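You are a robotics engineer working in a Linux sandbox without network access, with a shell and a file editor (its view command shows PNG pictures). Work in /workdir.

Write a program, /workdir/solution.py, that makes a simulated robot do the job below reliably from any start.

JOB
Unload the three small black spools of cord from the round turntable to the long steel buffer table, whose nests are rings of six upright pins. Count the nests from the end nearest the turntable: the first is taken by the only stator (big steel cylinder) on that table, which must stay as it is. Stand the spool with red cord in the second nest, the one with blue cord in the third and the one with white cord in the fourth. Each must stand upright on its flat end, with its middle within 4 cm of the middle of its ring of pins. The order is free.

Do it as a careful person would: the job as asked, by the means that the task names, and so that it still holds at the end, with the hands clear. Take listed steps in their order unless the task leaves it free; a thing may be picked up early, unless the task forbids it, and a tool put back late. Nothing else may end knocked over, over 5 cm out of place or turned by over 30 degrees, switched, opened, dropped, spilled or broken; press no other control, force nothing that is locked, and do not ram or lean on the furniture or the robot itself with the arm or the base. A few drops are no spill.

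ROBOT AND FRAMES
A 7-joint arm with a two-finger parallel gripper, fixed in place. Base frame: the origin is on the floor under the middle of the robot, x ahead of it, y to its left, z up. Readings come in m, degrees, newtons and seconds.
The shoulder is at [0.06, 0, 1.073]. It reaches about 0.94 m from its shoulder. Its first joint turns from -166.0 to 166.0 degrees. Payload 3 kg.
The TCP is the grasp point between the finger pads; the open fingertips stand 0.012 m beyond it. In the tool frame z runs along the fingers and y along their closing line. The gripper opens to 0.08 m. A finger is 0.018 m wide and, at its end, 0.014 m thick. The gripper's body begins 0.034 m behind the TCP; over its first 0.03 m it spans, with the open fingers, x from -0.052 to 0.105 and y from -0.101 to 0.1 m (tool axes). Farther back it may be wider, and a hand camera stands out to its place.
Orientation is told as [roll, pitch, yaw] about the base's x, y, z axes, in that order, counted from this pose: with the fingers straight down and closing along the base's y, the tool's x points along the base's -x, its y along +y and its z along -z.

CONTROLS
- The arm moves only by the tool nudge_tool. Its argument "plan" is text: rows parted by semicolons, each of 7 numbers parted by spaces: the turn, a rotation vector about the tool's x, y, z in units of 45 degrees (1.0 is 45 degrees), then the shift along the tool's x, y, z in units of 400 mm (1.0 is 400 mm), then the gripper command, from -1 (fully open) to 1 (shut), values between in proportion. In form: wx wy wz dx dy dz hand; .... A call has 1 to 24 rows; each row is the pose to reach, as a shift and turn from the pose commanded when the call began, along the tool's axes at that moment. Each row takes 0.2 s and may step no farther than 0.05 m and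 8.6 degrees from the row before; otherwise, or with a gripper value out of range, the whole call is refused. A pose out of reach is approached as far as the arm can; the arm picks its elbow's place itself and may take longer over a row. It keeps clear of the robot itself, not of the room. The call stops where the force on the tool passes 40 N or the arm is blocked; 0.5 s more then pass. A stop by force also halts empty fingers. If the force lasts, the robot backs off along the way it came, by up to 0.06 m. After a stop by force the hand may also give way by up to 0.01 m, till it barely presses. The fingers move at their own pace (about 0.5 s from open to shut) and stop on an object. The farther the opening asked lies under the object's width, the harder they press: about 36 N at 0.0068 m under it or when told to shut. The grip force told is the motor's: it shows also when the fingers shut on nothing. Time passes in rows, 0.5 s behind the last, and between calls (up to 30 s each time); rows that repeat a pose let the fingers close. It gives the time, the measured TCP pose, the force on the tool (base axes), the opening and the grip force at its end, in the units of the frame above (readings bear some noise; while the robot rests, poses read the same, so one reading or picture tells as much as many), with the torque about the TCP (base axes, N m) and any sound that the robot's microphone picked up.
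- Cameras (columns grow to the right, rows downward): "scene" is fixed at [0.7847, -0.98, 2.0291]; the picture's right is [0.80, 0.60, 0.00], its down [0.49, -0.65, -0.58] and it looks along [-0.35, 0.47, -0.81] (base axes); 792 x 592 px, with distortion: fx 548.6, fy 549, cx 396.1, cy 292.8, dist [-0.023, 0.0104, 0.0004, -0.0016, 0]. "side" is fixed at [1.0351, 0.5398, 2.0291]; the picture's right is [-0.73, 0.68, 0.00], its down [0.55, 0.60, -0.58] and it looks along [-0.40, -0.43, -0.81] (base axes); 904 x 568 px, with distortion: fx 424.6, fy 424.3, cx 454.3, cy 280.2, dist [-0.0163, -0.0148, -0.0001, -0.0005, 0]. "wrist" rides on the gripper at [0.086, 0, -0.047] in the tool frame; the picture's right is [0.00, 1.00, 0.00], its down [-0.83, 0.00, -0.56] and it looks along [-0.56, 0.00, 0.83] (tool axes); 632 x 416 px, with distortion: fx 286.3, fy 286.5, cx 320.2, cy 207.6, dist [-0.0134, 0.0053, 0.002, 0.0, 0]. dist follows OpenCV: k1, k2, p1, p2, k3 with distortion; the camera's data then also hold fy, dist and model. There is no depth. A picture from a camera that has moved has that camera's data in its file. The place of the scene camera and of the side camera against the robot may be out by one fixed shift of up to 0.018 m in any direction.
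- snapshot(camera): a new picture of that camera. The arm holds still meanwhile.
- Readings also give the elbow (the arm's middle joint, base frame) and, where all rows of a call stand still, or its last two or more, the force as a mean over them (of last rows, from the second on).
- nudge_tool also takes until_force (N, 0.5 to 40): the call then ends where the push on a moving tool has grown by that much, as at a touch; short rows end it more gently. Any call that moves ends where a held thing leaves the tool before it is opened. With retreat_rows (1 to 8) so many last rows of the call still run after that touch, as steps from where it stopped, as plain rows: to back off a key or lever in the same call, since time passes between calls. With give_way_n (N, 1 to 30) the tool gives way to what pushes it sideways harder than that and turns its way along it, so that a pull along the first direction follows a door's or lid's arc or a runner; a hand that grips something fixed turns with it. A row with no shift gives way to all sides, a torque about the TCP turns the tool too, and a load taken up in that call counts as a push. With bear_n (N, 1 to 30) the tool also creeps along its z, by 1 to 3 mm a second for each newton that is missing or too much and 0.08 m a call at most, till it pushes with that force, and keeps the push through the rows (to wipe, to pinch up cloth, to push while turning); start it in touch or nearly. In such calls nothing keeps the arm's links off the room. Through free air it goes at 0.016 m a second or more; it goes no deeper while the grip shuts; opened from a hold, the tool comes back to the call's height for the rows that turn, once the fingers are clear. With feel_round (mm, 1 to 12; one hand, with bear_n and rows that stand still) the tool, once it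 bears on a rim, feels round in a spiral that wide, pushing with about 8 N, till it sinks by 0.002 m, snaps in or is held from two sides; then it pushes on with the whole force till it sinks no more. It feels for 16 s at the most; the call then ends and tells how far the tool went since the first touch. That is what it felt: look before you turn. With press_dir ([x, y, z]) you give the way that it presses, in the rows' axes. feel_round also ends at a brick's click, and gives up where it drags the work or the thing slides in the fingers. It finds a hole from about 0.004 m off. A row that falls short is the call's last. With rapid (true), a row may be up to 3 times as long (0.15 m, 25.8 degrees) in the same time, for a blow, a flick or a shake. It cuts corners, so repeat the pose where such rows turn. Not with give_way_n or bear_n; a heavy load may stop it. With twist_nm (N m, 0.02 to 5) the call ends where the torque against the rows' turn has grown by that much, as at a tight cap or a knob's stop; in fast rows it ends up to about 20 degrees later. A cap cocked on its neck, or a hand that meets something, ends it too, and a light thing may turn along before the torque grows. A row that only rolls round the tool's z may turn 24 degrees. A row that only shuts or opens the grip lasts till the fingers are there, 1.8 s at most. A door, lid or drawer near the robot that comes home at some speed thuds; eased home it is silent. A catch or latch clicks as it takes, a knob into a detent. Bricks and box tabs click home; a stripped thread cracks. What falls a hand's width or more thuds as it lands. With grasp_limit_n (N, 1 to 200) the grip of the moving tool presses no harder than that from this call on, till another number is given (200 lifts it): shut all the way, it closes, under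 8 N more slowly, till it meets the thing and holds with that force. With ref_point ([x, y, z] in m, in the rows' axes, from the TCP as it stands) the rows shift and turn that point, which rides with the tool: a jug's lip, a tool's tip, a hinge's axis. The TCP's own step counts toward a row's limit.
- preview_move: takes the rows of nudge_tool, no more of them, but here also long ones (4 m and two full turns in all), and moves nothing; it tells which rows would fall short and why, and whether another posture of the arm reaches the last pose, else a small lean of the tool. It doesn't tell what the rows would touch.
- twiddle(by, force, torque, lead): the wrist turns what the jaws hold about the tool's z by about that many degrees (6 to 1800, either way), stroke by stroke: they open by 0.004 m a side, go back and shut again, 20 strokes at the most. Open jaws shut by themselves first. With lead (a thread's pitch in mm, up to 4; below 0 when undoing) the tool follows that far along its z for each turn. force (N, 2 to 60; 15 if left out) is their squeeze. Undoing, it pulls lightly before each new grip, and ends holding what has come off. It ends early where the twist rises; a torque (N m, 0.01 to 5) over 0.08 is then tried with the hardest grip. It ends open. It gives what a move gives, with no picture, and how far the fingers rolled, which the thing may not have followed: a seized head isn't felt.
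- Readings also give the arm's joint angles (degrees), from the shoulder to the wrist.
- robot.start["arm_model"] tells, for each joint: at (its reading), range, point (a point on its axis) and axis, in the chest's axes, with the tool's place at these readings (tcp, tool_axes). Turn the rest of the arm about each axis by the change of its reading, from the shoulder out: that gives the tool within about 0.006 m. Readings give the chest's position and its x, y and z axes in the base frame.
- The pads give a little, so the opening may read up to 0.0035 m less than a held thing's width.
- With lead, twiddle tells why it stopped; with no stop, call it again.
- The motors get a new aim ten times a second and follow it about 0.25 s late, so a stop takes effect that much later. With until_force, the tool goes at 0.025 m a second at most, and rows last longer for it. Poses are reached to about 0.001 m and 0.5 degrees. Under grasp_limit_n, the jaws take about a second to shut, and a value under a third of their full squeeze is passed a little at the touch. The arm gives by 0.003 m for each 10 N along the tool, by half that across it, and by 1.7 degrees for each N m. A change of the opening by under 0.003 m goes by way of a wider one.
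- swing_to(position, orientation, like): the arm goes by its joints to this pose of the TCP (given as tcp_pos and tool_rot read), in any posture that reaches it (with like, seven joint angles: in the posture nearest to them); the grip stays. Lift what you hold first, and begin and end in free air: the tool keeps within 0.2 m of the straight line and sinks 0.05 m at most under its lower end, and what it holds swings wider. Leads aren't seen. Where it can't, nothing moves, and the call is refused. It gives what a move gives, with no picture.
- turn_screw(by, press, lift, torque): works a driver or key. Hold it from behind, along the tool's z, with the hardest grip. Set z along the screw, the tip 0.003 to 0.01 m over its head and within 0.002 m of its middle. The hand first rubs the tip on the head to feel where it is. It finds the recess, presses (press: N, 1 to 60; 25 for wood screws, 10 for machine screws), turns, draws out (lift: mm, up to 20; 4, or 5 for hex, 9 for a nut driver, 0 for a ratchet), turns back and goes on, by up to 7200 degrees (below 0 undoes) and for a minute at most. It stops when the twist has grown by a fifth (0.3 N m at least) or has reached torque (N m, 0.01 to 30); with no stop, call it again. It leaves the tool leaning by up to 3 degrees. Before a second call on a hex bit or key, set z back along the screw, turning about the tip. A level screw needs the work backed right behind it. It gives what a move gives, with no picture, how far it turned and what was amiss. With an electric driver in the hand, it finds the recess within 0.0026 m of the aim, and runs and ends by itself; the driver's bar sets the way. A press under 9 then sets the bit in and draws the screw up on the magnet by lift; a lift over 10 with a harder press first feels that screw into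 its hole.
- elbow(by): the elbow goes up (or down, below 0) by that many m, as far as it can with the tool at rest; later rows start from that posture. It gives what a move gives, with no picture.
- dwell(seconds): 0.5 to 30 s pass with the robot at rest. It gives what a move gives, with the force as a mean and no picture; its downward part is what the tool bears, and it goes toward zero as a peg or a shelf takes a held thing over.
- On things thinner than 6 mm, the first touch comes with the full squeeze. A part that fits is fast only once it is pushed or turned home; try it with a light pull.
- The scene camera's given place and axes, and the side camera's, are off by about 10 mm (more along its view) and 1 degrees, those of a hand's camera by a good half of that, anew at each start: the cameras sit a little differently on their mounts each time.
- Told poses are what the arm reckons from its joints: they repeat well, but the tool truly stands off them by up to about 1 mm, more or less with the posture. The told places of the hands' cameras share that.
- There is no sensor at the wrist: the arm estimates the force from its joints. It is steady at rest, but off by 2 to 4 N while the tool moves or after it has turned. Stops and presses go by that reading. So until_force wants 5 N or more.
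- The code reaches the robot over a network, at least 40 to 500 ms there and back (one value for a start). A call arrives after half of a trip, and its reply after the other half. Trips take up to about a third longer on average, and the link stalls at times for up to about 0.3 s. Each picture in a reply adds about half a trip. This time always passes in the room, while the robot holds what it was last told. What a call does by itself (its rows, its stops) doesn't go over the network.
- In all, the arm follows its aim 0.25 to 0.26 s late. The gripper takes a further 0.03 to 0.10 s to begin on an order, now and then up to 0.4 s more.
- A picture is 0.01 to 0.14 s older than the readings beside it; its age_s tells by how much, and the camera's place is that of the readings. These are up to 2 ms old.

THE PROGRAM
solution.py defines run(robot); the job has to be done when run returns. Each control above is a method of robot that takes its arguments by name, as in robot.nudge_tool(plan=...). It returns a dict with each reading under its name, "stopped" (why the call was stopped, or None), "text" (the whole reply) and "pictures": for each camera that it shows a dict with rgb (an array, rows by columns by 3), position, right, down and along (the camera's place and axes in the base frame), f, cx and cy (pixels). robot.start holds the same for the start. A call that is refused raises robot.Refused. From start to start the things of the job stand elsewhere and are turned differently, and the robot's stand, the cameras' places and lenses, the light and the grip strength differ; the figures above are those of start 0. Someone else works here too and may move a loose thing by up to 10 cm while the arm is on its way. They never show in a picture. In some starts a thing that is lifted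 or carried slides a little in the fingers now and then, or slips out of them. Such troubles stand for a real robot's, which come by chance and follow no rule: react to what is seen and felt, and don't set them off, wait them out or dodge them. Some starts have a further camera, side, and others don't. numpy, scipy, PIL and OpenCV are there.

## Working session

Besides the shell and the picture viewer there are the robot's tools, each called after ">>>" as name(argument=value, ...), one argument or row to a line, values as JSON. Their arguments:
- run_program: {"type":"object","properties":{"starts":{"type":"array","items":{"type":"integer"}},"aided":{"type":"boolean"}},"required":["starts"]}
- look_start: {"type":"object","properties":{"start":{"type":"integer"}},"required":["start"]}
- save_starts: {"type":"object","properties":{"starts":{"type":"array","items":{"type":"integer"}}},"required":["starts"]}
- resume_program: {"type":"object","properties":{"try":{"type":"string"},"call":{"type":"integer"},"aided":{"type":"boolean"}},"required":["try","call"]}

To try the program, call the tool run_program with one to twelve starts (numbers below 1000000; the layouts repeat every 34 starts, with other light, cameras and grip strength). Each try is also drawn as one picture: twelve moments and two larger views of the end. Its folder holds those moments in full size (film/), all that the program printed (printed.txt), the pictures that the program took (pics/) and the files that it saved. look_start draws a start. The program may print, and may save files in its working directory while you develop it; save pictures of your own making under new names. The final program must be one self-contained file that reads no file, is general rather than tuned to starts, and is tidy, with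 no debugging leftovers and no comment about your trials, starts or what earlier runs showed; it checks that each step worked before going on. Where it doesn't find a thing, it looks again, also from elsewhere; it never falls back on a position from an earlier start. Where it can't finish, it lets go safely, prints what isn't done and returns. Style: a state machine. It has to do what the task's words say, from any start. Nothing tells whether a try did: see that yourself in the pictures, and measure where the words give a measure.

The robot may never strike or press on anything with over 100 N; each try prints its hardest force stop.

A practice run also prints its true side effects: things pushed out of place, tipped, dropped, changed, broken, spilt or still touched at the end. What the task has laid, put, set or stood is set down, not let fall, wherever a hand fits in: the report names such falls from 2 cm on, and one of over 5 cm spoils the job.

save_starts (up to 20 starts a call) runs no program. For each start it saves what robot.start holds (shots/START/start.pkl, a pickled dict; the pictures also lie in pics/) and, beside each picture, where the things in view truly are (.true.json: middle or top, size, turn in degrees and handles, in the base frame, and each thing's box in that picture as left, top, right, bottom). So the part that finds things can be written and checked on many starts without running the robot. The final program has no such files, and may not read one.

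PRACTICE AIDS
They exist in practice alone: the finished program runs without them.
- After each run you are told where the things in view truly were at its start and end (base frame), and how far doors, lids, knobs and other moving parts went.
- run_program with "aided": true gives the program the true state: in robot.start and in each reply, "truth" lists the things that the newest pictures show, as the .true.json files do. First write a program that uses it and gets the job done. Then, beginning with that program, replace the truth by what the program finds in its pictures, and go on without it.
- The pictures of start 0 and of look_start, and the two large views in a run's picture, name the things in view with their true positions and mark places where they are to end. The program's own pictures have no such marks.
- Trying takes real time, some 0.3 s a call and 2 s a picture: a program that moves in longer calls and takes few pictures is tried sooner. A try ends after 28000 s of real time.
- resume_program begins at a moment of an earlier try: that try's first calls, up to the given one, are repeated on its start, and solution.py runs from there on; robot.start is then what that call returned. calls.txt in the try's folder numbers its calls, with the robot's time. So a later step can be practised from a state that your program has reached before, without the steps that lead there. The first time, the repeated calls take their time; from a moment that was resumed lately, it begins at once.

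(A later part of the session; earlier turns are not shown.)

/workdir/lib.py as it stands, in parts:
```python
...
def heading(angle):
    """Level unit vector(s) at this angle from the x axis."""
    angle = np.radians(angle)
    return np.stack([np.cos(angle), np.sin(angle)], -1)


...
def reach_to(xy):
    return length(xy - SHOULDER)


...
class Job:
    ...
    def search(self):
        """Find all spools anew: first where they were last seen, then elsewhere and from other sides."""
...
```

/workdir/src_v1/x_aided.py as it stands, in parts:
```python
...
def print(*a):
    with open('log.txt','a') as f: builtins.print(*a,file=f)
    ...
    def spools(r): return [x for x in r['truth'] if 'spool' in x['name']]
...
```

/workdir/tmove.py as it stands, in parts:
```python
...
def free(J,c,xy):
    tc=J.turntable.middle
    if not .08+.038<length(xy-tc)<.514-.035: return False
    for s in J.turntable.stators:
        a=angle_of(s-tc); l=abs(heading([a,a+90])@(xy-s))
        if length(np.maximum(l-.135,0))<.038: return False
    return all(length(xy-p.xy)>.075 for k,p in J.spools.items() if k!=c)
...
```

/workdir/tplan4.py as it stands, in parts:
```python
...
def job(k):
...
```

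View /workdir/runs/021_start231/film.png

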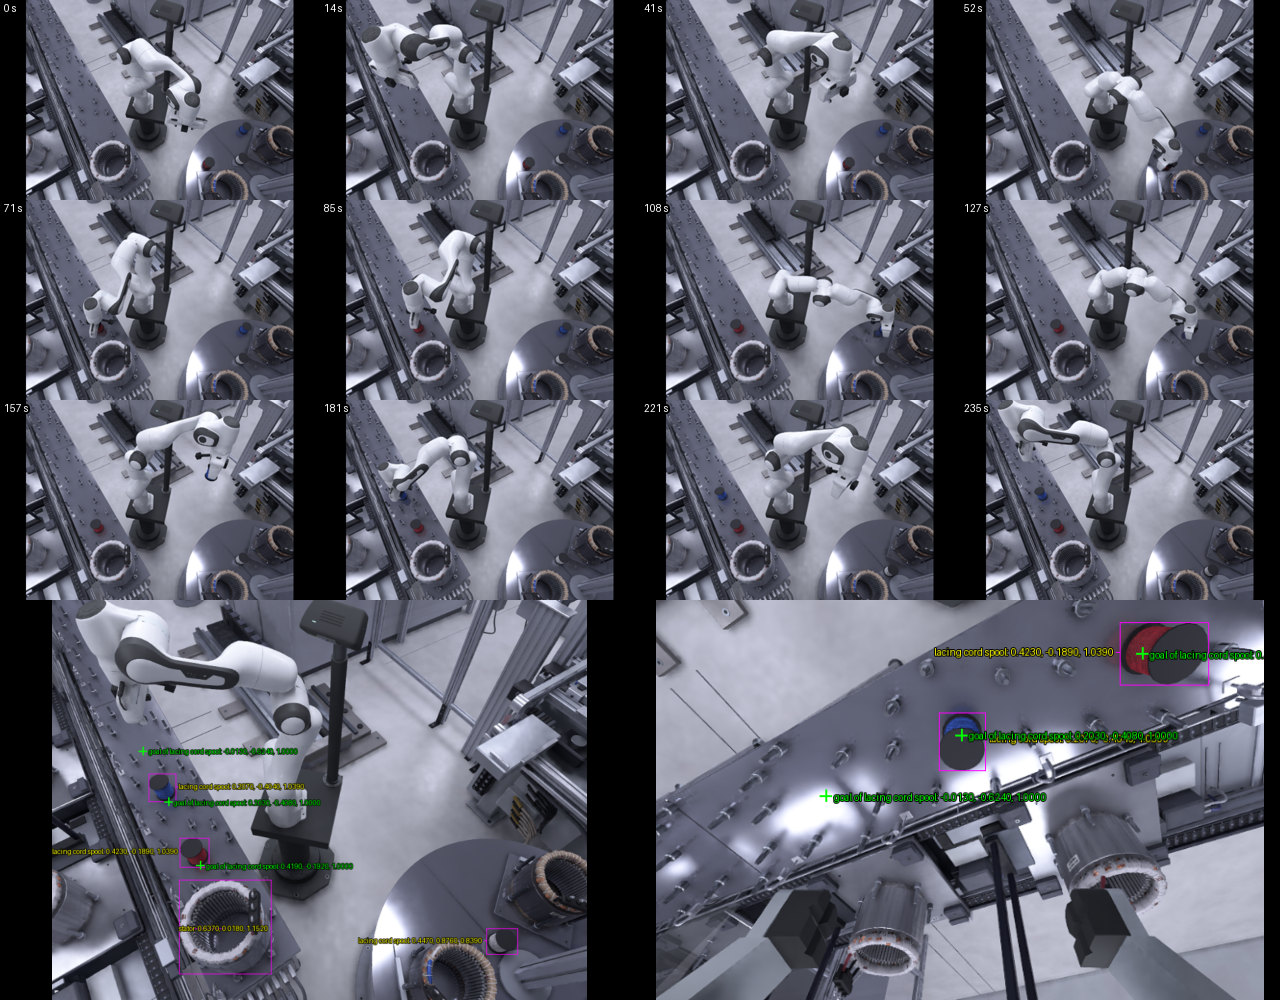

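```bash
cd /workdir && python ana.py 'runs/021*'; grep -n "Turntable" runs/021_start231/log.txt | head -1 | cut -c1-300;  grep -A3 -n "Turntable" runs/021_start231/log.txt | head -5; tail -22 runs/021_start231/log.txt | cut -c1-200; ls runs/021_start231/pics | tail -8; ls *.py
```

```text
021_start204 b L-10 r41/31 a:q0.26 r L10 r25/10 b L-10 r39/31 tilt4 w L-35 r22/22 tilt5
021_start206 b L0 r41/28 r L10 r25/23 tilt-4 w L20 r28/43 tilt-11 w L-10 r41/37
021_start207 b L0 r41/28 a:q0.32 b L0 r41/28 r L0 r41/29 w L-35 r33/49 ref w L-10 r41/36
021_start208 b L-10 r40/31 r L0 r32/28 w L-35 r16/49 a:q0.43 w L10 r25/22
021_start209 r L10 r25/21 tilt-6 b L-10 r41/31 w L20 r43/43 tilt-4 w L-10 r41/38 tilt4
021_start210 r L0 r35/27 b L-10 r30/30 w L-30 r31/47 w L-10 r41/37
021_start212 r L-10 r25/25 tilt10 b L-10 r33/31 w L-45 r25/49 w L0 r41/29
021_start217 b L0 r41/28 r L0 r20/23 w L-30 r26/47 ref tilt11 w L-10 r41/37
021_start223 b L0 r41/28 a:q0.26 b L0 r41/28 r L0 r21/17 w L20 r27/43 tilt-7 w L-10 r41/29
021_start225 b L0 r41/28 r L0 r25/28 w L-10 r29/30
021_start231 r L10 r25/23 b L20 r27/43 b L0 r41/27 w L-30 r36/47 ref a:q0.36 GIVE_UP
021_start232 b L0 r41/28 a:q0.39 r L0 r41/27 b L10 r25/22 a:q0.66 tilt-5 w L-35 r34/49 ref w L0 r41/29
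19:Turntable(middle=array([0.537, 0.957]), stators=array([[0.7438, 1.1674],
19:Turntable(middle=array([0.537, 0.957]), stators=array([[0.7438, 1.1674],
20-       [0.2514, 1.0309],
21-       [0.6158, 0.6727]]), quality=np.float64(0.9859897951420047)) Table(first_nest=array([0.6383, 0.0269]), direction=np.float64(44.90973772475178), stator=array([0.636, 0.016]), quality=np.float32(1.1754713)) Mount(position=array([ 0.0792,  0.0055, -0.0456]), axes=array([[-0.0092,  1.    , -0.0001],
22-       [-0.8308, -0.0077, -0.5565],
   found [(None, [0.3796, 0.8159], 1.0)]
   101 nudge 210.2 [0.3707, 0.7857, 0.9354] [-0.1, 30.2, -106.2] F [-0.6, 4.4, -1.6] gap 0.0799 0.1 [61.4, 51.3, 9.5, 71.8, -6.7, 27.4, -183.4]  
   102 snapshot # 27
   found [(None, [0.3809, 0.8189], 0.36)]
== search
   103 nudge 211.8 [0.3615, 0.759, 0.9951] [0.2, 30.0, -106.6] F [-0.4, 5.4, -2.8] gap 0.0799 0.0 [59.7, 40.7, 10.7, 81.2, -7.2, 28.8, -182.0]  
   104 nudge 215.6 [0.2323, 0.4286, 1.4231] [0.0, 29.7, -106.2] F [0.3, 5.5, -3.4] gap 0.0799 0.1 [52.8, -27.8, 9.2, 104.0, 10.5, 74.4, -192.0]  
   105 swing 220.9 [0.2648, 0.4114, 1.4223] [0.3, -0.1, 63.6] F [0.8, 2.4, -3.4] gap 0.0799 0.0 [56.3, -4.8, 6.4, 70.2, 0.9, 114.5, -0.6]  
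   106 snapshot # 28
   found [('white', [0.4467, 0.8743], 0.95)]
   107 swing 223.5 [0.4399, 0.1228, 1.4224] [0.0, 0.0, 18.1] F [0.7, 3.5, -2.8] gap 0.0799 0.2 [17.7, -15.9, 0.2, 82.1, 0.1, 113.7, -0.2]  
   108 swing 225.6 [0.3615, -0.1573, 1.4224] [0.3, -0.1, -27.3] F [0.3, 1.3, -2.3] gap 0.0799 0.0 [-27.7, -25.7, 0.0, 90.9, 0.3, 114.7, -0.3]  
   109 snapshot # 29
   found [('red', [0.4226, -0.1886], 0.96), ('red', [0.4226, -0.1886], 0.96)]
   110 swing 228.0 [0.1758, -0.3199, 1.4218] [0.1, 0.2, -70.2] F [0.7, 2.2, -0.7] gap 0.0799 0.0 [-70.1, -25.5, 0.0, 90.8, 0.1, 114.9, 0.1]  
   111 snapshot # 30
   found [('blue', [0.2066, -0.4035], 0.99), ('blue', [0.2066, -0.4035], 0.99)]
== choose
== give_up
   112 nudge 235.1 [0.1761, -0.3197, 1.4218] [0.0, 0.2, -70.1] F [0.0, 1.4, -1.0] gap 0.0799 0.0 [-70.1, -25.5, 0.0, 90.8, 0.1, 114.9, 0.1]  
== report
FINAL {'white': ([0.4467, 0.8743], [-0.0097, -0.6191]), 'red': ([0.4226, -0.1886], [0.4223, -0.1884]), 'blue': ([0.2066, -0.4035], [0.2063, -0.4038])}
126_wrist.json
126_wrist.png
131_wrist.json
131_wrist.png
134_wrist.json
134_wrist.png
136_wrist.json
136_wrist.png
ana.py
cal.py
dump.py
ed.py
geo.py
inh.py
lib.py
lint.py
mont.py
ov.py
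ov2.py
rel.py
solution.py
taim.py
tgeom.py
tgeom2.py
theld.py
tleave.py
tlook.py
tmove.py
tmove2.py
tmove3.py
tplan.py
tplan2.py
tplan3.py
tplan4.py
tspool.py
tvis.py
```

```bash
cd /workdir && cat tplan4.py; cat tmove3.py; nproc; grep -h REFUSED runs/021*/log.txt | cut -c1-300
```

```text
from lib import *
import geo,time,sys
from multiprocessing import Pool
def job(k):
    s,T,o=geo.load(k); o=o[:2]; eu,ev=heading(45),heading(135)
    room=lambda u,v:o+u*eu+v*ev
    class R: start=s
    J=Job(R); tc=room(.897,.728)
    J.turntable=Turntable(tc,tc+.295*heading([46,166,286]),1)
    J.table=Table(room(.305,0),45.,np.array([x for x in T if x['name']=='stator'][0]['centre'][:2]),1)
    J.spools={c:Spool(np.array(x['centre'][:2]),.8,c,1) for c,x in zip(NEST_OF,[x for x in T if 'spool' in x['name']])}
    return J
def sim(J):
    out=''; t=time.process_time()
    for n in range(10):
        if not J.undone(): break
        if J.choose()!=J.approach: out+=' FAIL'; break
        ob=J.obstacles(); low=can_shift(J.planner,J.pick.raised(LIFT),J.place,ob)
        m=[J.planner.margins(way_in(g),ob) for g in (J.pick,J.place)]
        out+=' | %s%d %d/%d'%(J.source.colour[0],J.pick.lean,m[0][0].min()*1e3,m[1][0].min()*1e3)
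        if min(m[0][1].min(),m[1][1].min())<.01: out+=' R%d/%d'%(m[0][1].min()*1e3,m[1][1].min()*1e3)
        if J.target.floor<.9: out+=' %s%d:%d'%('s' if low else 'HIGH',length(J.target.xy-J.source.xy)*100,J.planner.margins([J.pick.raised(LIFT).towards(J.place.raised(LIFT),x) for x in np.linspace(0,1,20)],ob)[0].min()*1e3)
        elif abs(J.pick.lean)>10: out+=' STEEP'
        J.spools[J.source.colour]=J.target
    return out+' %.0fs'%(time.process_time()-t)
def one(k): return '%d'%k+sim(job(k))
if __name__=='__main__':
    with Pool(2) as p: print('\n'.join(p.map(one,range(34))))
from tmove import *
S,F=pickle.load(open('/tmp/moves.pkl','rb'))
def f(a):
    k,c,xy=a; J=job(k); J.spools[c]=Spool(xy,.8,c,1)
    if c=='white':
        for o in('red','blue'): J.spools[o]=Spool(J.nest(o),1.,o,1)
    return '%d %s r%.3f'%(k,c[0],reach_to(xy))+sim(J)
hard=[s for s,f_ in zip(S,F) if f_ is None or abs(f_)>10]
with Pool(2) as p: R=p.map(f,hard)
print(len(R)); print('\n'.join(r for r in R if 'FAIL' in r or 'STEEP' in r or 'HIGH' in r))
2
   84 swing_to REFUSED it found no way there; nothing moved
   74 swing_to REFUSED it found no way there; nothing moved
   96 swing_to REFUSED it found no way there; nothing moved
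   88 swing_to REFUSED it found no way there; nothing moved
```

```bash
cd /workdir && cat tmove.py; for d in 207 217 231 232; do grep -B4 -A3 REFUSED runs/021_start$d/log.txt | cut -c1-200; echo; done
```

```text
from tplan4 import *
import pickle
def free(J,c,xy):
    tc=J.turntable.middle
    if not .08+.038<length(xy-tc)<.514-.035: return False
    for s in J.turntable.stators:
        a=angle_of(s-tc); l=abs(heading([a,a+90])@(xy-s))
        if length(np.maximum(l-.135,0))<.038: return False
    return all(length(xy-p.xy)>.075 for k,p in J.spools.items() if k!=c)
def samples(k,n=6):
    rng=np.random.default_rng(k); J=job(k); out=[]
    for c in NEST_OF:
        m=0
        while m<n:
            xy=J.spools[c].xy+rng.uniform(.05,.1)*heading(rng.uniform(0,360))
            if free(J,c,xy): m+=1; out.append((k,c,xy))
    return out
def feas(a):
    k,c,xy=a; J=job(k); J.spools={}; J.source=Spool(xy,.8,c,1); ob=J.obstacles()
    for lean in LEANS:
        if np.isfinite(best_grip(J.planner,J.source,lean,ob)[1]): return lean
if __name__=='__main__':
    S=sum([samples(k) for k in range(34)],[])
    with Pool(2) as p: F=p.map(feas,S)
    for c in NEST_OF: print(c,Counter(f for s,f in zip(S,F) if s[1]==c))
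    bad=[s for s,f in zip(S,F) if f is None]; pickle.dump((S,F),open('/tmp/moves.pkl','wb'))
    im=np.full((700,700,3),255,np.uint8); px=lambda d:(int(350-d[1]*650),int(350-d[0]*650))
    J=job(1); cv2.circle(im,(350,350),334,0); cv2.circle(im,(350,350),52,0)
    for s in J.turntable.stators: cv2.circle(im,px(s-J.turntable.middle),67,0)
    for (k,c,xy),f in zip(S,F): cv2.circle(im,px(xy-job(k).turntable.middle),2,(0,0,255) if f is None else (0,160,0) if abs(f)<=10 else (255,0,0),-1)
    cv2.imwrite('v/a.png',im[250:])
== choose
== approach white [ 57.0639   0.8731   0.862  164.9591 -35.    ] [ 59.0402   0.7338   0.862  164.9513 -35.    ] [ 0.0335  0.0494  0.0268  0.1444 33.9097 40.5282]
   82 nudge 184.2 [0.4477, -0.2464, 1.4214] [-0.1, -0.8, -82.4] F [-1.2, -0.4, -0.7] gap 0.08 0.0 [-19.9, -5.4, -11.0, 71.1, -1.8, 113.7, 50.9]  
   83 swing 187.8 [0.5083, 0.1024, 1.4216] [0.1, 17.1, 70.0] F [-2.2, 2.6, -1.0] gap 0.08 0.1 [7.4, 5.0, 14.7, 57.2, -17.6, 128.4, -57.5]  
   84 swing_to REFUSED it found no way there; nothing moved
   85 nudge 193.8 [0.3032, 0.392, 1.4216] [0.2, 34.9, -138.0] F [-0.9, 2.3, -0.4] gap 0.08 0.1 [44.4, -30.8, 11.8, 108.7, -2.6, 67.6, -165.4]  
   86 nudge 197.9 [0.488, 0.6915, 0.9935] [0.0, 35.1, -137.8] F [-0.5, 0.3, -0.3] gap 0.08 0.1 [48.2, 40.1, 12.8, 83.5, -37.0, 27.0, -137.7]  
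   87 snapshot # 23

== choose
== approach white [ 63.5148   0.8674   0.8603 190.0229 -30.    ] [ 65.8651   0.7078   0.8603 180.     -30.    ] [ 0.0261  0.0476  0.0258  0.1857 10.5211 28.8544]
   72 nudge 147.4 [0.4296, -0.2732, 1.4219] [0.0, -0.3, -96.6] F [0.5, 0.7, -3.4] gap 0.0799 0.0 [-32.9, -4.9, -3.1, 70.4, -0.5, 114.3, 60.3]  
   73 swing 151.2 [0.5075, 0.1051, 1.4223] [0.2, 14.9, 78.7] F [-0.5, -0.7, 2.5] gap 0.0799 0.0 [-1.6, 1.8, 22.8, 61.8, -15.8, 123.9, -65.4]  
   74 swing_to REFUSED it found no way there; nothing moved
   75 nudge 156.6 [0.3031, 0.3922, 1.4211] [0.5, 28.7, -122.8] F [-0.6, -1.7, 0.8] gap 0.0799 0.2 [35.8, -28.4, 14.9, 103.6, 10.0, 75.3, -186.4]  
   76 nudge 157.8 [0.2702, 0.4091, 1.4221] [-0.1, 30.2, -106.2] F [-1.4, -1.2, 0.8] gap 0.0799 0.1 [42.2, -28.5, 11.5, 104.3, 16.0, 75.3, -200.2]  
   77 nudge 161.6 [0.4305, 0.7222, 0.9949] [-0.2, 29.8, -106.8] F [-0.9, -1.1, 1.5] gap 0.0799 0.0 [50.0, 40.5, 15.6, 82.5, -6.4, 29.2, -189.0]  

== choose
== approach white [ 68.5959   0.8718   0.8603 185.0115 -30.    ] [ 74.6934   0.7528   0.8603 180.     -30.    ] [ 0.0367  0.0476  0.0226  0.1411 19.8385 29.029 ]
   94 nudge 195.2 [0.2064, -0.4039, 1.4213] [0.0, 0.0, -79.9] F [0.1, 0.8, -1.1] gap 0.0799 0.0 [-62.1, -10.8, -6.5, 77.1, -1.3, 113.6, 11.0]  
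   95 swing 198.3 [0.5042, -0.007, 1.4218] [0.1, 15.0, 86.8] F [-0.4, 1.5, -4.8] gap 0.0799 0.1 [2.5, -7.3, 4.1, 74.2, -15.7, 114.9, -86.7]  
   96 swing_to REFUSED it found no way there; nothing moved
   97 nudge 203.8 [0.2579, 0.4131, 1.4212] [0.2, 29.3, -115.7] F [1.1, 4.7, -2.6] gap 0.0799 0.1 [51.7, -28.3, 8.4, 104.7, 6.1, 74.1, -184.2]  
   98 nudge 204.8 [0.2309, 0.4272, 1.4225] [-0.1, 29.9, -106.5] F [1.2, 4.3, -3.3] gap 0.0799 0.1 [55.3, -28.1, 7.6, 104.5, 9.2, 74.0, -190.8]  
   99 nudge 208.6 [0.3617, 0.7597, 0.9951] [-0.1, 29.7, -106.6] F [0.0, 3.9, -2.2] gap 0.0799 0.1 [59.3, 40.9, 11.3, 80.8, -7.2, 29.4, -182.2]  

== choose
== approach white [ 64.3243   0.8851   0.862  169.9729 -35.    ] [ 67.3585   0.7695   0.862  169.9689 -35.    ] [ 0.0347  0.0494  0.0173  0.1224 30.2029 39.478 ]
   86 nudge 175.6 [0.23, -0.3945, 1.4216] [-0.2, -9.6, -77.4] F [-1.7, 1.0, 0.0] gap 0.08 0.1 [-61.8, -18.5, -2.6, 87.8, -3.2, 101.2, 12.1]  
   87 swing 178.6 [0.5053, -0.0058, 1.4219] [0.0, 12.8, 78.8] F [-0.6, 0.8, 0.0] gap 0.08 0.1 [0.0, -5.5, 5.5, 71.4, -13.2, 117.2, -79.1]  
   88 swing_to REFUSED it found no way there; nothing moved
   89 nudge 184.2 [0.2557, 0.4183, 1.4229] [0.1, 35.0, -126.0] F [-1.1, 1.2, 2.5] gap 0.08 0.0 [51.3, -31.0, 10.7, 109.0, 0.7, 66.8, -171.7]  
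   90 nudge 188.0 [0.4065, 0.7479, 0.993] [-0.1, 35.1, -125.8] F [-1.2, 0.9, 3.0] gap 0.08 0.1 [55.7, 41.9, 12.0, 81.2, -30.3, 25.2, -148.2]  
   91 snapshot # 24
```

```bash
cd /workdir && cat > tmove4.py <<'E'
from tmove import *
S=[]
for k in range(34):
    rng=np.random.default_rng(k); J=job(k); m=0
    while m<30:
        xy=J.spools['white'].xy+rng.uniform(.05,.1)*heading(rng.uniform(0,360))
        if free(J,'white',xy): m+=1; S.append((k,'white',xy))
print(sorted(round(float(reach_to(job(k).spools['white'].xy)),2) for k in range(34)))
print(sorted(round(float(reach_to(job(k).spools['blue'].xy)),2) for k in range(34)))
H=[s for s in S if reach_to(s[2])>.86]
with Pool(2) as p: F=p.map(feas,H)
r=np.array([reach_to(s[2]) for s in H]); bad=np.array([f is None for f in F])
print(len(S),len(H),bad.sum())
for a in np.arange(.86,1.01,.01):
    m=(r>=a)&(r<a+.01); print('%.2f'%a,m.sum(),bad[m].sum(),Counter(f for f,x in zip(F,m) if x))
pickle.dump((H,F),open('/tmp/moves4.pkl','wb'))
E
time python tmove4.py
```

```text
[0.67, 0.78, 0.78, 0.78, 0.79, 0.79, 0.8, 0.82, 0.83, 0.83, 0.83, 0.83, 0.83, 0.84, 0.84, 0.84, 0.85, 0.86, 0.86, 0.86, 0.86, 0.86, 0.86, 0.87, 0.87, 0.87, 0.87, 0.87, 0.88, 0.88, 0.88, 0.89, 0.89, 0.91]
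[0.52, 0.52, 0.54, 0.54, 0.55, 0.56, 0.58, 0.58, 0.59, 0.6, 0.61, 0.63, 0.65, 0.65, 0.65, 0.67, 0.69, 0.69, 0.7, 0.71, 0.71, 0.73, 0.74, 0.75, 0.76, 0.76, 0.76, 0.78, 0.78, 0.8, 0.81, 0.81, 0.84, 0.85]
1020 288 56
0.86 42 0 Counter({20: 32, -30: 8, -20: 2})
0.87 51 1 Counter({-30: 40, 20: 8, 30: 1, -35: 1, None: 1})
0.88 32 0 Counter({-30: 24, -40: 4, -35: 2, 30: 2})
0.89 36 0 Counter({-30: 20, -35: 8, 40: 2, -45: 2, -40: 2, 30: 1, -55: 1})
0.90 31 0 Counter({-35: 16, -40: 9, -45: 3, -55: 2, 40: 1})
0.91 28 6 Counter({-40: 13, -45: 9, None: 6})
0.92 28 9 Counter({-55: 13, None: 9, -45: 6})
0.93 17 17 Counter({None: 17})
0.94 10 10 Counter({None: 10})
0.95 7 7 Counter({None: 7})
0.96 4 4 Counter({None: 4})
0.97 2 2 Counter({None: 2})
0.98 0 0 Counter()
0.99 0 0 Counter()
1.00 0 0 Counter()
1.01 0 0 Counter()
real	1m59.727s
user	3m45.382s
sys	0m1.721s
```

>>> run_program(
  starts=[205,211,213,214,215,216,218,219,220,221,222,224],
)

```text
start 205: the program ran to its end; ended at 248 s after 121 calls; force stops 0; side effects: none; picture: runs/022_start205/film.png
truly, at the start (base frame, m): lacing cord spool middle [0.379, 0.484, 0.839], turned 161.0 degrees; buffer table second nest top [0.454, -0.369, 1.0], turned 45.0 degrees; lacing cord spool middle [0.223, 0.498, 0.839], turned -153.0 degrees; buffer table third nest top [0.238, -0.585, 1.0], turned 45.0 degrees; lacing cord spool middle [0.477, 0.664, 0.839], turned -179.0 degrees; buffer table fourth nest top [0.022, -0.8, 1.0], turned 45.0 degrees; stator middle [0.669, -0.153, 1.152], turned 33.0 degrees
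truly, at the end (base frame, m): lacing cord spool middle [0.452, -0.363, 1.039], turned 47.0 degrees; buffer table second nest top [0.454, -0.369, 1.0], turned 45.0 degrees; lacing cord spool middle [0.237, -0.579, 1.039], turned 74.0 degrees; buffer table third nest top [0.238, -0.585, 1.0], turned 45.0 degrees; lacing cord spool middle [0.022, -0.795, 1.039], turned 85.0 degrees; buffer table fourth nest top [0.022, -0.8, 1.0], turned 45.0 degrees; stator middle [0.669, -0.153, 1.152], turned 33.0 degrees
truly, parts that move: rotary table turns from 0 (shut) to 360 (open) degrees: -0 at the start, -0 to -0 on the way, 0 at the end
The red spool is not where it was seen; looking again.
Done: all three spools stand in their nests.

start 211: the program ran to its end; ended at 241 s after 116 calls; force stops 0; side effects: none; picture: runs/022_start211/film.png
truly, at the start (base frame, m): lacing cord spool middle [0.501, 0.516, 0.839], turned 19.0 degrees; buffer table second nest top [0.489, -0.263, 1.0], turned 45.0 degrees; lacing cord spool middle [0.211, 0.744, 0.839], turned 49.0 degrees; buffer table third nest top [0.274, -0.479, 1.0], turned 45.0 degrees; lacing cord spool middle [0.433, 0.726, 0.839], turned 43.0 degrees; buffer table fourth nest top [0.058, -0.694, 1.0], turned 45.0 degrees; stator middle [0.689, 0.031, 1.152], turned -133.0 degrees
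truly, at the end (base frame, m): lacing cord spool middle [0.488, -0.26, 1.039], turned -45.0 degrees; buffer table second nest top [0.489, -0.263, 1.0], turned 45.0 degrees; lacing cord spool middle [0.273, -0.476, 1.039], turned -106.0 degrees; buffer table third nest top [0.274, -0.479, 1.0], turned 45.0 degrees; lacing cord spool middle [0.059, -0.691, 1.039], turned -141.0 degrees; buffer table fourth nest top [0.058, -0.694, 1.0], turned 45.0 degrees; stator middle [0.689, 0.031, 1.152], turned -133.0 degrees
truly, parts that move: rotary table turns from 0 (shut) to 360 (open) degrees: 0 at the start, 0 to 0 on the way, -0 at the end
The red spool is not where it was seen; looking again.
Done: all three spools stand in their nests.

start 213: the program ran to its end; ended at 291 s after 140 calls; force stops 0; side effects: none; picture: runs/022_start213/film.png
truly, at the start (base frame, m): lacing cord spool middle [0.369, 0.591, 0.839], turned -108.0 degrees; buffer table second nest top [0.454, -0.157, 1.0], turned 45.0 degrees; lacing cord spool middle [0.232, 0.672, 0.839], turned -165.0 degrees; buffer table third nest top [0.238, -0.373, 1.0], turned 45.0 degrees; lacing cord spool middle [0.38, 0.78, 0.839], turned -148.0 degrees; buffer table fourth nest top [0.023, -0.588, 1.0], turned 45.0 degrees; stator middle [0.67, 0.059, 1.152], turned 33.0 degrees
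truly, at the end (base frame, m): lacing cord spool middle [0.454, -0.152, 1.039], turned 139.0 degrees; buffer table second nest top [0.454, -0.157, 1.0], turned 45.0 degrees; lacing cord spool middle [0.239, -0.369, 1.039], turned 58.0 degrees; buffer table third nest top [0.238, -0.373, 1.0], turned 45.0 degrees; lacing cord spool middle [0.023, -0.585, 1.039], turned 60.0 degrees; buffer table fourth nest top [0.023, -0.588, 1.0], turned 45.0 degrees; stator middle [0.67, 0.059, 1.152], turned 33.0 degrees
truly, parts that move: rotary table turns from 0 (shut) to 360 (open) degrees: -0 at the start, -0 to -0 on the way, -0 at the end
The blue spool is not where it was seen; looking again.
Done: all three spools stand in their nests.

start 214: the program ran to its end; ended at 319 s after 142 calls; force stops 0; side effects: none; picture: runs/022_start214/film.png
truly, at the start (base frame, m): lacing cord spool middle [0.359, 0.643, 0.839], turned -77.0 degrees; buffer table second nest top [0.454, -0.228, 1.0], turned 45.0 degrees; lacing cord spool middle [0.136, 0.804, 0.839], turned 101.0 degrees; buffer table third nest top [0.238, -0.443, 1.0], turned 45.0 degrees; lacing cord spool middle [0.431, 0.782, 0.839], turned -81.0 degrees; buffer table fourth nest top [0.023, -0.659, 1.0], turned 45.0 degrees; stator middle [0.669, -0.012, 1.152], turned 33.0 degrees
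truly, at the end (base frame, m): lacing cord spool middle [0.454, -0.222, 1.039], turned -171.0 degrees; buffer table second nest top [0.454, -0.228, 1.0], turned 45.0 degrees; lacing cord spool middle [0.239, -0.439, 1.039], turned -42.0 degrees; buffer table third nest top [0.238, -0.443, 1.0], turned 45.0 degrees; lacing cord spool middle [0.023, -0.654, 1.039], turned 131.0 degrees; buffer table fourth nest top [0.023, -0.659, 1.0], turned 45.0 degrees; stator middle [0.669, -0.012, 1.152], turned 33.0 degrees
truly, parts that move: rotary table turns from 0 (shut) to 360 (open) degrees: 0 at the start, 0 to 0 on the way, -0 at the end
The red spool is not where it was seen; looking again.
Done: all three spools stand in their nests.

start 215: the program ran to its end; ended at 237 s after 117 calls; force stops 0; side effects: none; picture: runs/022_start215/film.png
truly, at the start (base frame, m): lacing cord spool middle [0.451, 0.399, 0.839], turned 157.0 degrees; buffer table second nest top [0.454, -0.369, 1.0], turned 45.0 degrees; lacing cord spool middle [0.206, 0.499, 0.839], turned -32.0 degrees; buffer table third nest top [0.238, -0.585, 1.0], turned 45.0 degrees; lacing cord spool middle [0.481, 0.653, 0.839], turned 4.0 degrees; buffer table fourth nest top [0.023, -0.8, 1.0], turned 45.0 degrees; stator middle [0.669, -0.153, 1.152], turned 33.0 degrees
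truly, at the end (base frame, m): lacing cord spool middle [0.451, -0.364, 1.039], turned 46.0 degrees; buffer table second nest top [0.454, -0.369, 1.0], turned 45.0 degrees; lacing cord spool middle [0.235, -0.58, 1.039], turned -157.0 degrees; buffer table third nest top [0.238, -0.585, 1.0], turned 45.0 degrees; lacing cord spool middle [0.021, -0.797, 1.039], turned -88.0 degrees; buffer table fourth nest top [0.023, -0.8, 1.0], turned 45.0 degrees; stator middle [0.669, -0.153, 1.152], turned 33.0 degrees
truly, parts that move: rotary table turns from 0 (shut) to 360 (open) degrees: 0 at the start, 0 to 0 on the way, 0 at the end
The blue spool is not where it was seen; looking again.
Done: all three spools stand in their nests.

start 216: the program ran to its end; ended at 221 s after 111 calls; force stops 0; side effects: none; picture: runs/022_start216/film.png
truly, at the start (base frame, m): lacing cord spool middle [0.431, 0.559, 0.839], turned 45.0 degrees; buffer table second nest top [0.454, -0.298, 1.0], turned 45.0 degrees; lacing cord spool middle [0.242, 0.667, 0.839], turned -36.0 degrees; buffer table third nest top [0.238, -0.514, 1.0], turned 45.0 degrees; lacing cord spool middle [0.468, 0.718, 0.839], turned 47.0 degrees; buffer table fourth nest top [0.022, -0.73, 1.0], turned 45.0 degrees; stator middle [0.725, -0.183, 1.152], turned -132.0 degrees
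truly, at the end (base frame, m): lacing cord spool middle [0.45, -0.291, 1.039], turned -48.0 degrees; buffer table second nest top [0.454, -0.298, 1.0], turned 45.0 degrees; lacing cord spool middle [0.238, -0.508, 1.039], turned 166.0 degrees; buffer table third nest top [0.238, -0.514, 1.0], turned 45.0 degrees; lacing cord spool middle [0.015, -0.733, 1.039], turned -123.0 degrees; buffer table fourth nest top [0.022, -0.73, 1.0], turned 45.0 degrees; stator middle [0.725, -0.183, 1.152], turned -132.0 degrees
truly, parts that move: rotary table turns from 0 (shut) to 360 (open) degrees: 0 at the start, 0 to 0 on the way, 0 at the end
Done: all three spools stand in their nests.

start 218: the program ran to its end; ended at 230 s after 117 calls; force stops 0; side effects: none; picture: runs/022_start218/film.png
truly, at the start (base frame, m): lacing cord spool middle [0.428, 0.5, 0.839], turned 170.0 degrees; buffer table second nest top [0.454, -0.228, 1.0], turned 45.0 degrees; lacing cord spool middle [0.149, 0.732, 0.839], turned 169.0 degrees; buffer table third nest top [0.238, -0.443, 1.0], turned 45.0 degrees; lacing cord spool middle [0.404, 0.766, 0.839], turned -52.0 degrees; buffer table fourth nest top [0.022, -0.659, 1.0], turned 45.0 degrees; stator middle [0.719, 0.054, 1.152], turned -86.0 degrees
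truly, at the end (base frame, m): lacing cord spool middle [0.453, -0.228, 1.039], turned 87.0 degrees; buffer table second nest top [0.454, -0.228, 1.0], turned 45.0 degrees; lacing cord spool middle [0.236, -0.442, 1.039], turned 58.0 degrees; buffer table third nest top [0.238, -0.443, 1.0], turned 45.0 degrees; lacing cord spool middle [0.014, -0.657, 1.039], turned 73.0 degrees; buffer table fourth nest top [0.022, -0.659, 1.0], turned 45.0 degrees; stator middle [0.719, 0.054, 1.152], turned -86.0 degrees
truly, parts that move: rotary table turns from 0 (shut) to 360 (open) degrees: 0 at the start, 0 to 0 on the way, 0 at the end
The red spool is not where it was seen; looking again.
Done: all three spools stand in their nests.

start 219: the program ran to its end; ended at 272 s after 123 calls; force stops 0; side effects: none; picture: runs/022_start219/film.png
truly, at the start (base frame, m): lacing cord spool middle [0.398, 0.494, 0.839], turned -94.0 degrees; buffer table second nest top [0.454, -0.298, 1.0], turned 45.0 degrees; lacing cord spool middle [0.217, 0.556, 0.839], turned 8.0 degrees; buffer table third nest top [0.238, -0.514, 1.0], turned 45.0 degrees; lacing cord spool middle [0.438, 0.694, 0.839], turned 114.0 degrees; buffer table fourth nest top [0.023, -0.73, 1.0], turned 45.0 degrees; stator middle [0.595, -0.11, 1.152], turned -74.0 degrees
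truly, at the end (base frame, m): lacing cord spool middle [0.454, -0.296, 1.039], turned -82.0 degrees; buffer table second nest top [0.454, -0.298, 1.0], turned 45.0 degrees; lacing cord spool middle [0.239, -0.512, 1.039], turned -147.0 degrees; buffer table third nest top [0.238, -0.514, 1.0], turned 45.0 degrees; lacing cord spool middle [0.016, -0.733, 1.039], turned -25.0 degrees; buffer table fourth nest top [0.023, -0.73, 1.0], turned 45.0 degrees; stator middle [0.595, -0.11, 1.152], turned -74.0 degrees
truly, parts that move: rotary table turns from 0 (shut) to 360 (open) degrees: 0 at the start, 0 to 0 on the way, 0 at the end
The red spool is not where it was seen; looking again.
Done: all three spools stand in their nests.

start 220: the program ran to its end; ended at 297 s after 129 calls; force stops 0; side effects: none; picture: runs/022_start220/film.png
truly, at the start (base frame, m): lacing cord spool middle [0.454, 0.472, 0.839], turned 45.0 degrees; buffer table second nest top [0.419, -0.263, 1.0], turned 45.0 degrees; lacing cord spool middle [0.146, 0.757, 0.839], turned -23.0 degrees; buffer table third nest top [0.203, -0.479, 1.0], turned 45.0 degrees; lacing cord spool middle [0.433, 0.771, 0.839], turned -40.0 degrees; buffer table fourth nest top [-0.013, -0.694, 1.0], turned 45.0 degrees; stator middle [0.701, 0.039, 1.152], turned 33.0 degrees
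truly, at the end (base frame, m): lacing cord spool middle [0.42, -0.26, 1.039], turned -18.0 degrees; buffer table second nest top [0.419, -0.263, 1.0], turned 45.0 degrees; lacing cord spool middle [0.204, -0.475, 1.039], turned -168.0 degrees; buffer table third nest top [0.203, -0.479, 1.0], turned 45.0 degrees; lacing cord spool middle [-0.012, -0.69, 1.039], turned 95.0 degrees; buffer table fourth nest top [-0.013, -0.694, 1.0], turned 45.0 degrees; stator middle [0.701, 0.039, 1.152], turned 33.0 degrees
truly, parts that move: rotary table turns from 0 (shut) to 360 (open) degrees: 0 at the start, 0 to 0 on the way, -0 at the end
Done: all three spools stand in their nests.

start 221: the program ran to its end; ended at 268 s after 130 calls; force stops 0; side effects: none; picture: runs/022_start221/film.png
truly, at the start (base frame, m): lacing cord spool middle [0.466, 0.504, 0.839], turned 13.0 degrees; buffer table second nest top [0.525, -0.369, 1.0], turned 45.0 degrees; lacing cord spool middle [0.282, 0.513, 0.839], turned 43.0 degrees; buffer table third nest top [0.309, -0.585, 1.0], turned 45.0 degrees; lacing cord spool middle [0.578, 0.681, 0.839], turned -6.0 degrees; buffer table fourth nest top [0.093, -0.8, 1.0], turned 45.0 degrees; stator middle [0.658, -0.185, 1.152], turned -84.0 degrees
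truly, at the end (base frame, m): lacing cord spool middle [0.521, -0.364, 1.039], turned -6.0 degrees; buffer table second nest top [0.525, -0.369, 1.0], turned 45.0 degrees; lacing cord spool middle [0.308, -0.581, 1.039], turned -50.0 degrees; buffer table third nest top [0.309, -0.585, 1.0], turned 45.0 degrees; lacing cord spool middle [0.093, -0.799, 1.039], turned -140.0 degrees; buffer table fourth nest top [0.093, -0.8, 1.0], turned 45.0 degrees; stator middle [0.658, -0.185, 1.152], turned -84.0 degrees
truly, parts that move: rotary table turns from 0 (shut) to 360 (open) degrees: 0 at the start, 0 to 0 on the way, 0 at the end
Done: all three spools stand in their nests.

start 222: the program ran to its end; ended at 237 s after 120 calls; force stops 0; side effects: none; picture: runs/022_start222/film.png
truly, at the start (base frame, m): lacing cord spool middle [0.513, 0.611, 0.839], turned -122.0 degrees; buffer table second nest top [0.525, -0.228, 1.0], turned 45.0 degrees; lacing cord spool middle [0.232, 0.82, 0.839], turned 115.0 degrees; buffer table third nest top [0.309, -0.443, 1.0], turned 45.0 degrees; lacing cord spool middle [0.438, 0.743, 0.839], turned -171.0 degrees; buffer table fourth nest top [0.093, -0.659, 1.0], turned 45.0 degrees; stator middle [0.783, -0.093, 1.152], turned 103.0 degrees
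truly, at the end (base frame, m): lacing cord spool middle [0.524, -0.222, 1.039], turned 138.0 degrees; buffer table second nest top [0.525, -0.228, 1.0], turned 45.0 degrees; lacing cord spool middle [0.307, -0.441, 1.039], turned -38.0 degrees; buffer table third nest top [0.309, -0.443, 1.0], turned 45.0 degrees; lacing cord spool middle [0.093, -0.657, 1.039], turned 10.0 degrees; buffer table fourth nest top [0.093, -0.659, 1.0], turned 45.0 degrees; stator middle [0.783, -0.093, 1.152], turned 103.0 degrees
truly, parts that move: rotary table turns from 0 (shut) to 360 (open) degrees: 0 at the start, 0 to 0 on the way, -0 at the end
The blue spool is not where it was seen; looking again.
Done: all three spools stand in their nests.

start 224: the program ran to its end; ended at 286 s after 130 calls; force stops 0; side effects: none; picture: runs/022_start224/film.png
truly, at the start (base frame, m): lacing cord spool middle [0.401, 0.566, 0.839], turned -137.0 degrees; buffer table second nest top [0.454, -0.298, 1.0], turned 45.0 degrees; lacing cord spool middle [0.298, 0.607, 0.839], turned 91.0 degrees; buffer table third nest top [0.238, -0.514, 1.0], turned 45.0 degrees; lacing cord spool middle [0.476, 0.747, 0.839], turned -92.0 degrees; buffer table fourth nest top [0.023, -0.73, 1.0], turned 45.0 degrees; stator middle [0.716, -0.164, 1.152], turned -150.0 degrees
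truly, at the end (base frame, m): lacing cord spool middle [0.453, -0.292, 1.039], turned 117.0 degrees; buffer table second nest top [0.454, -0.298, 1.0], turned 45.0 degrees; lacing cord spool middle [0.239, -0.509, 1.039], turned -43.0 degrees; buffer table third nest top [0.238, -0.514, 1.0], turned 45.0 degrees; lacing cord spool middle [0.025, -0.726, 1.039], turned 49.0 degrees; buffer table fourth nest top [0.023, -0.73, 1.0], turned 45.0 degrees; stator middle [0.716, -0.164, 1.152], turned -150.0 degrees
truly, parts that move: rotary table turns from 0 (shut) to 360 (open) degrees: 0 at the start, 0 to 0 on the way, -0 at the end
Done: all three spools stand in their nests.
```

```bash
cd /workdir && python ana.py 'runs/022*'; cat lint.py; python - <<'E'
import glob,re,ast,numpy as np
mx=[]
for d in sorted(glob.glob('/workdir/runs/02[12]*')):
    best=(0,)
    for l in open(d+'/log.txt'):
        if l.startswith('=='): st=l.split()[1]
        if ' F [' in l:
            F=np.linalg.norm(ast.literal_eval(re.search(r' F (\[.*?\])',l).group(1)))
            best=max(best,(round(float(F),1),st))
    mx.append((d[-3:],best))
print(mx)
E
```

```text
022_start205 b L0 r41/29 r L0 r41/29 a:q0.57 r L0 r27/29 w L-10 r25/29
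022_start211 r L0 r26/28 a:q0.51 r L0 r25/28 b L0 r41/27 w L-10 r37/31
022_start213 r L0 r41/28 b L0 r41/28 a:q0.38 b L0 r41/28 w L20 r43/43 tilt-7 w L0 r41/29
022_start214 r L0 r41/28 a:q0.35 r L0 r41/28 b L10 r40/22 w L-30 r34/47 ref w L0 r41/29
022_start215 b L0 r41/29 a:q0.22 b L0 r41/29 r L0 r36/29 w L-10 r18/29 tilt10
022_start216 r L0 r33/27 b L0 r41/28 w L-10 r24/37 tilt10
022_start218 r L0 r41/28 a:q0.29 r L0 r22/28 b L0 r41/28 w L-10 r34/37 tilt10
022_start219 b L0 r41/27 r L10 r41/18 a:q0.41 r L10 r41/18 w L-10 r37/36 tilt10
022_start220 r L0 r27/27 b L0 r37/29 w L-30 r31/47 w L-10 r41/37
022_start221 b L0 r41/28 r L10 r40/11 w L-45 r31/49 ref w L-10 r41/25
022_start222 r L0 r26/27 w L-10 r41/31 b L20 r31/43 a:q0.4 b L0 r41/28
022_start224 b L-10 r34/32 r L0 r41/27 w L-35 r32/49 ref w L-10 r41/37
import dis,builtins,types,re,lib
src=open('lib.py').read()
def walk(c):
    for i in dis.get_instructions(c):
        if i.opname=='LOAD_GLOBAL' and not hasattr(lib,i.argval) and not hasattr(builtins,i.argval): print('UNDEFINED',c.co_name,i.argval)
    for k in c.co_consts:
        if isinstance(k,types.CodeType): walk(k)
walk(compile(src,'lib.py','exec'))
for n in set(vars(lib))|set(re.findall(r'def (\w+)',src)):
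    if not n.startswith('__') and len(re.findall(r'\b'+n+r'\b',src))<2: print('UNUSED',n)
for n in set(re.findall(r'self\.(?:arm\.)?(\w+)',src)):
    if not re.search(r'def '+n+r'\b|\b'+n+r'\b[^\n(]* = |namedtuple\(.*\b'+n+r'\b',src) and not n.startswith('_'): print('NOATTR',n)
for i,l in enumerate(src.split('\n')):
    if len(l)>120: print('LONG',i+1,len(l))
[('204', (9.6, 'search')), ('206', (8.1, 'carry')), ('207', (5.9, 'carry')), ('208', (6.1, 'carry')), ('209', (5.3, 'grasp')), ('210', (9.0, 'approach')), ('212', (5.7, 'carry')), ('217', (6.0, 'carry')), ('223', (4.8, 'search')), ('225', (5.5, 'release')), ('231', (6.5, 'search')), ('232', (4.7, 'carry')), ('205', (6.7, 'search')), ('211', (6.6, 'carry')), ('213', (4.1, 'carry')), ('214', (12.4, 'approach')), ('215', (5.9, 'carry')), ('216', (5.7, 'approach')), ('218', (5.2, 'grasp')), ('219', (4.9, 'grasp')), ('220', (5.8, 'approach')), ('221', (5.4, 'grasp')), ('222', (10.0, 'search')), ('224', (8.4, 'approach'))]
```

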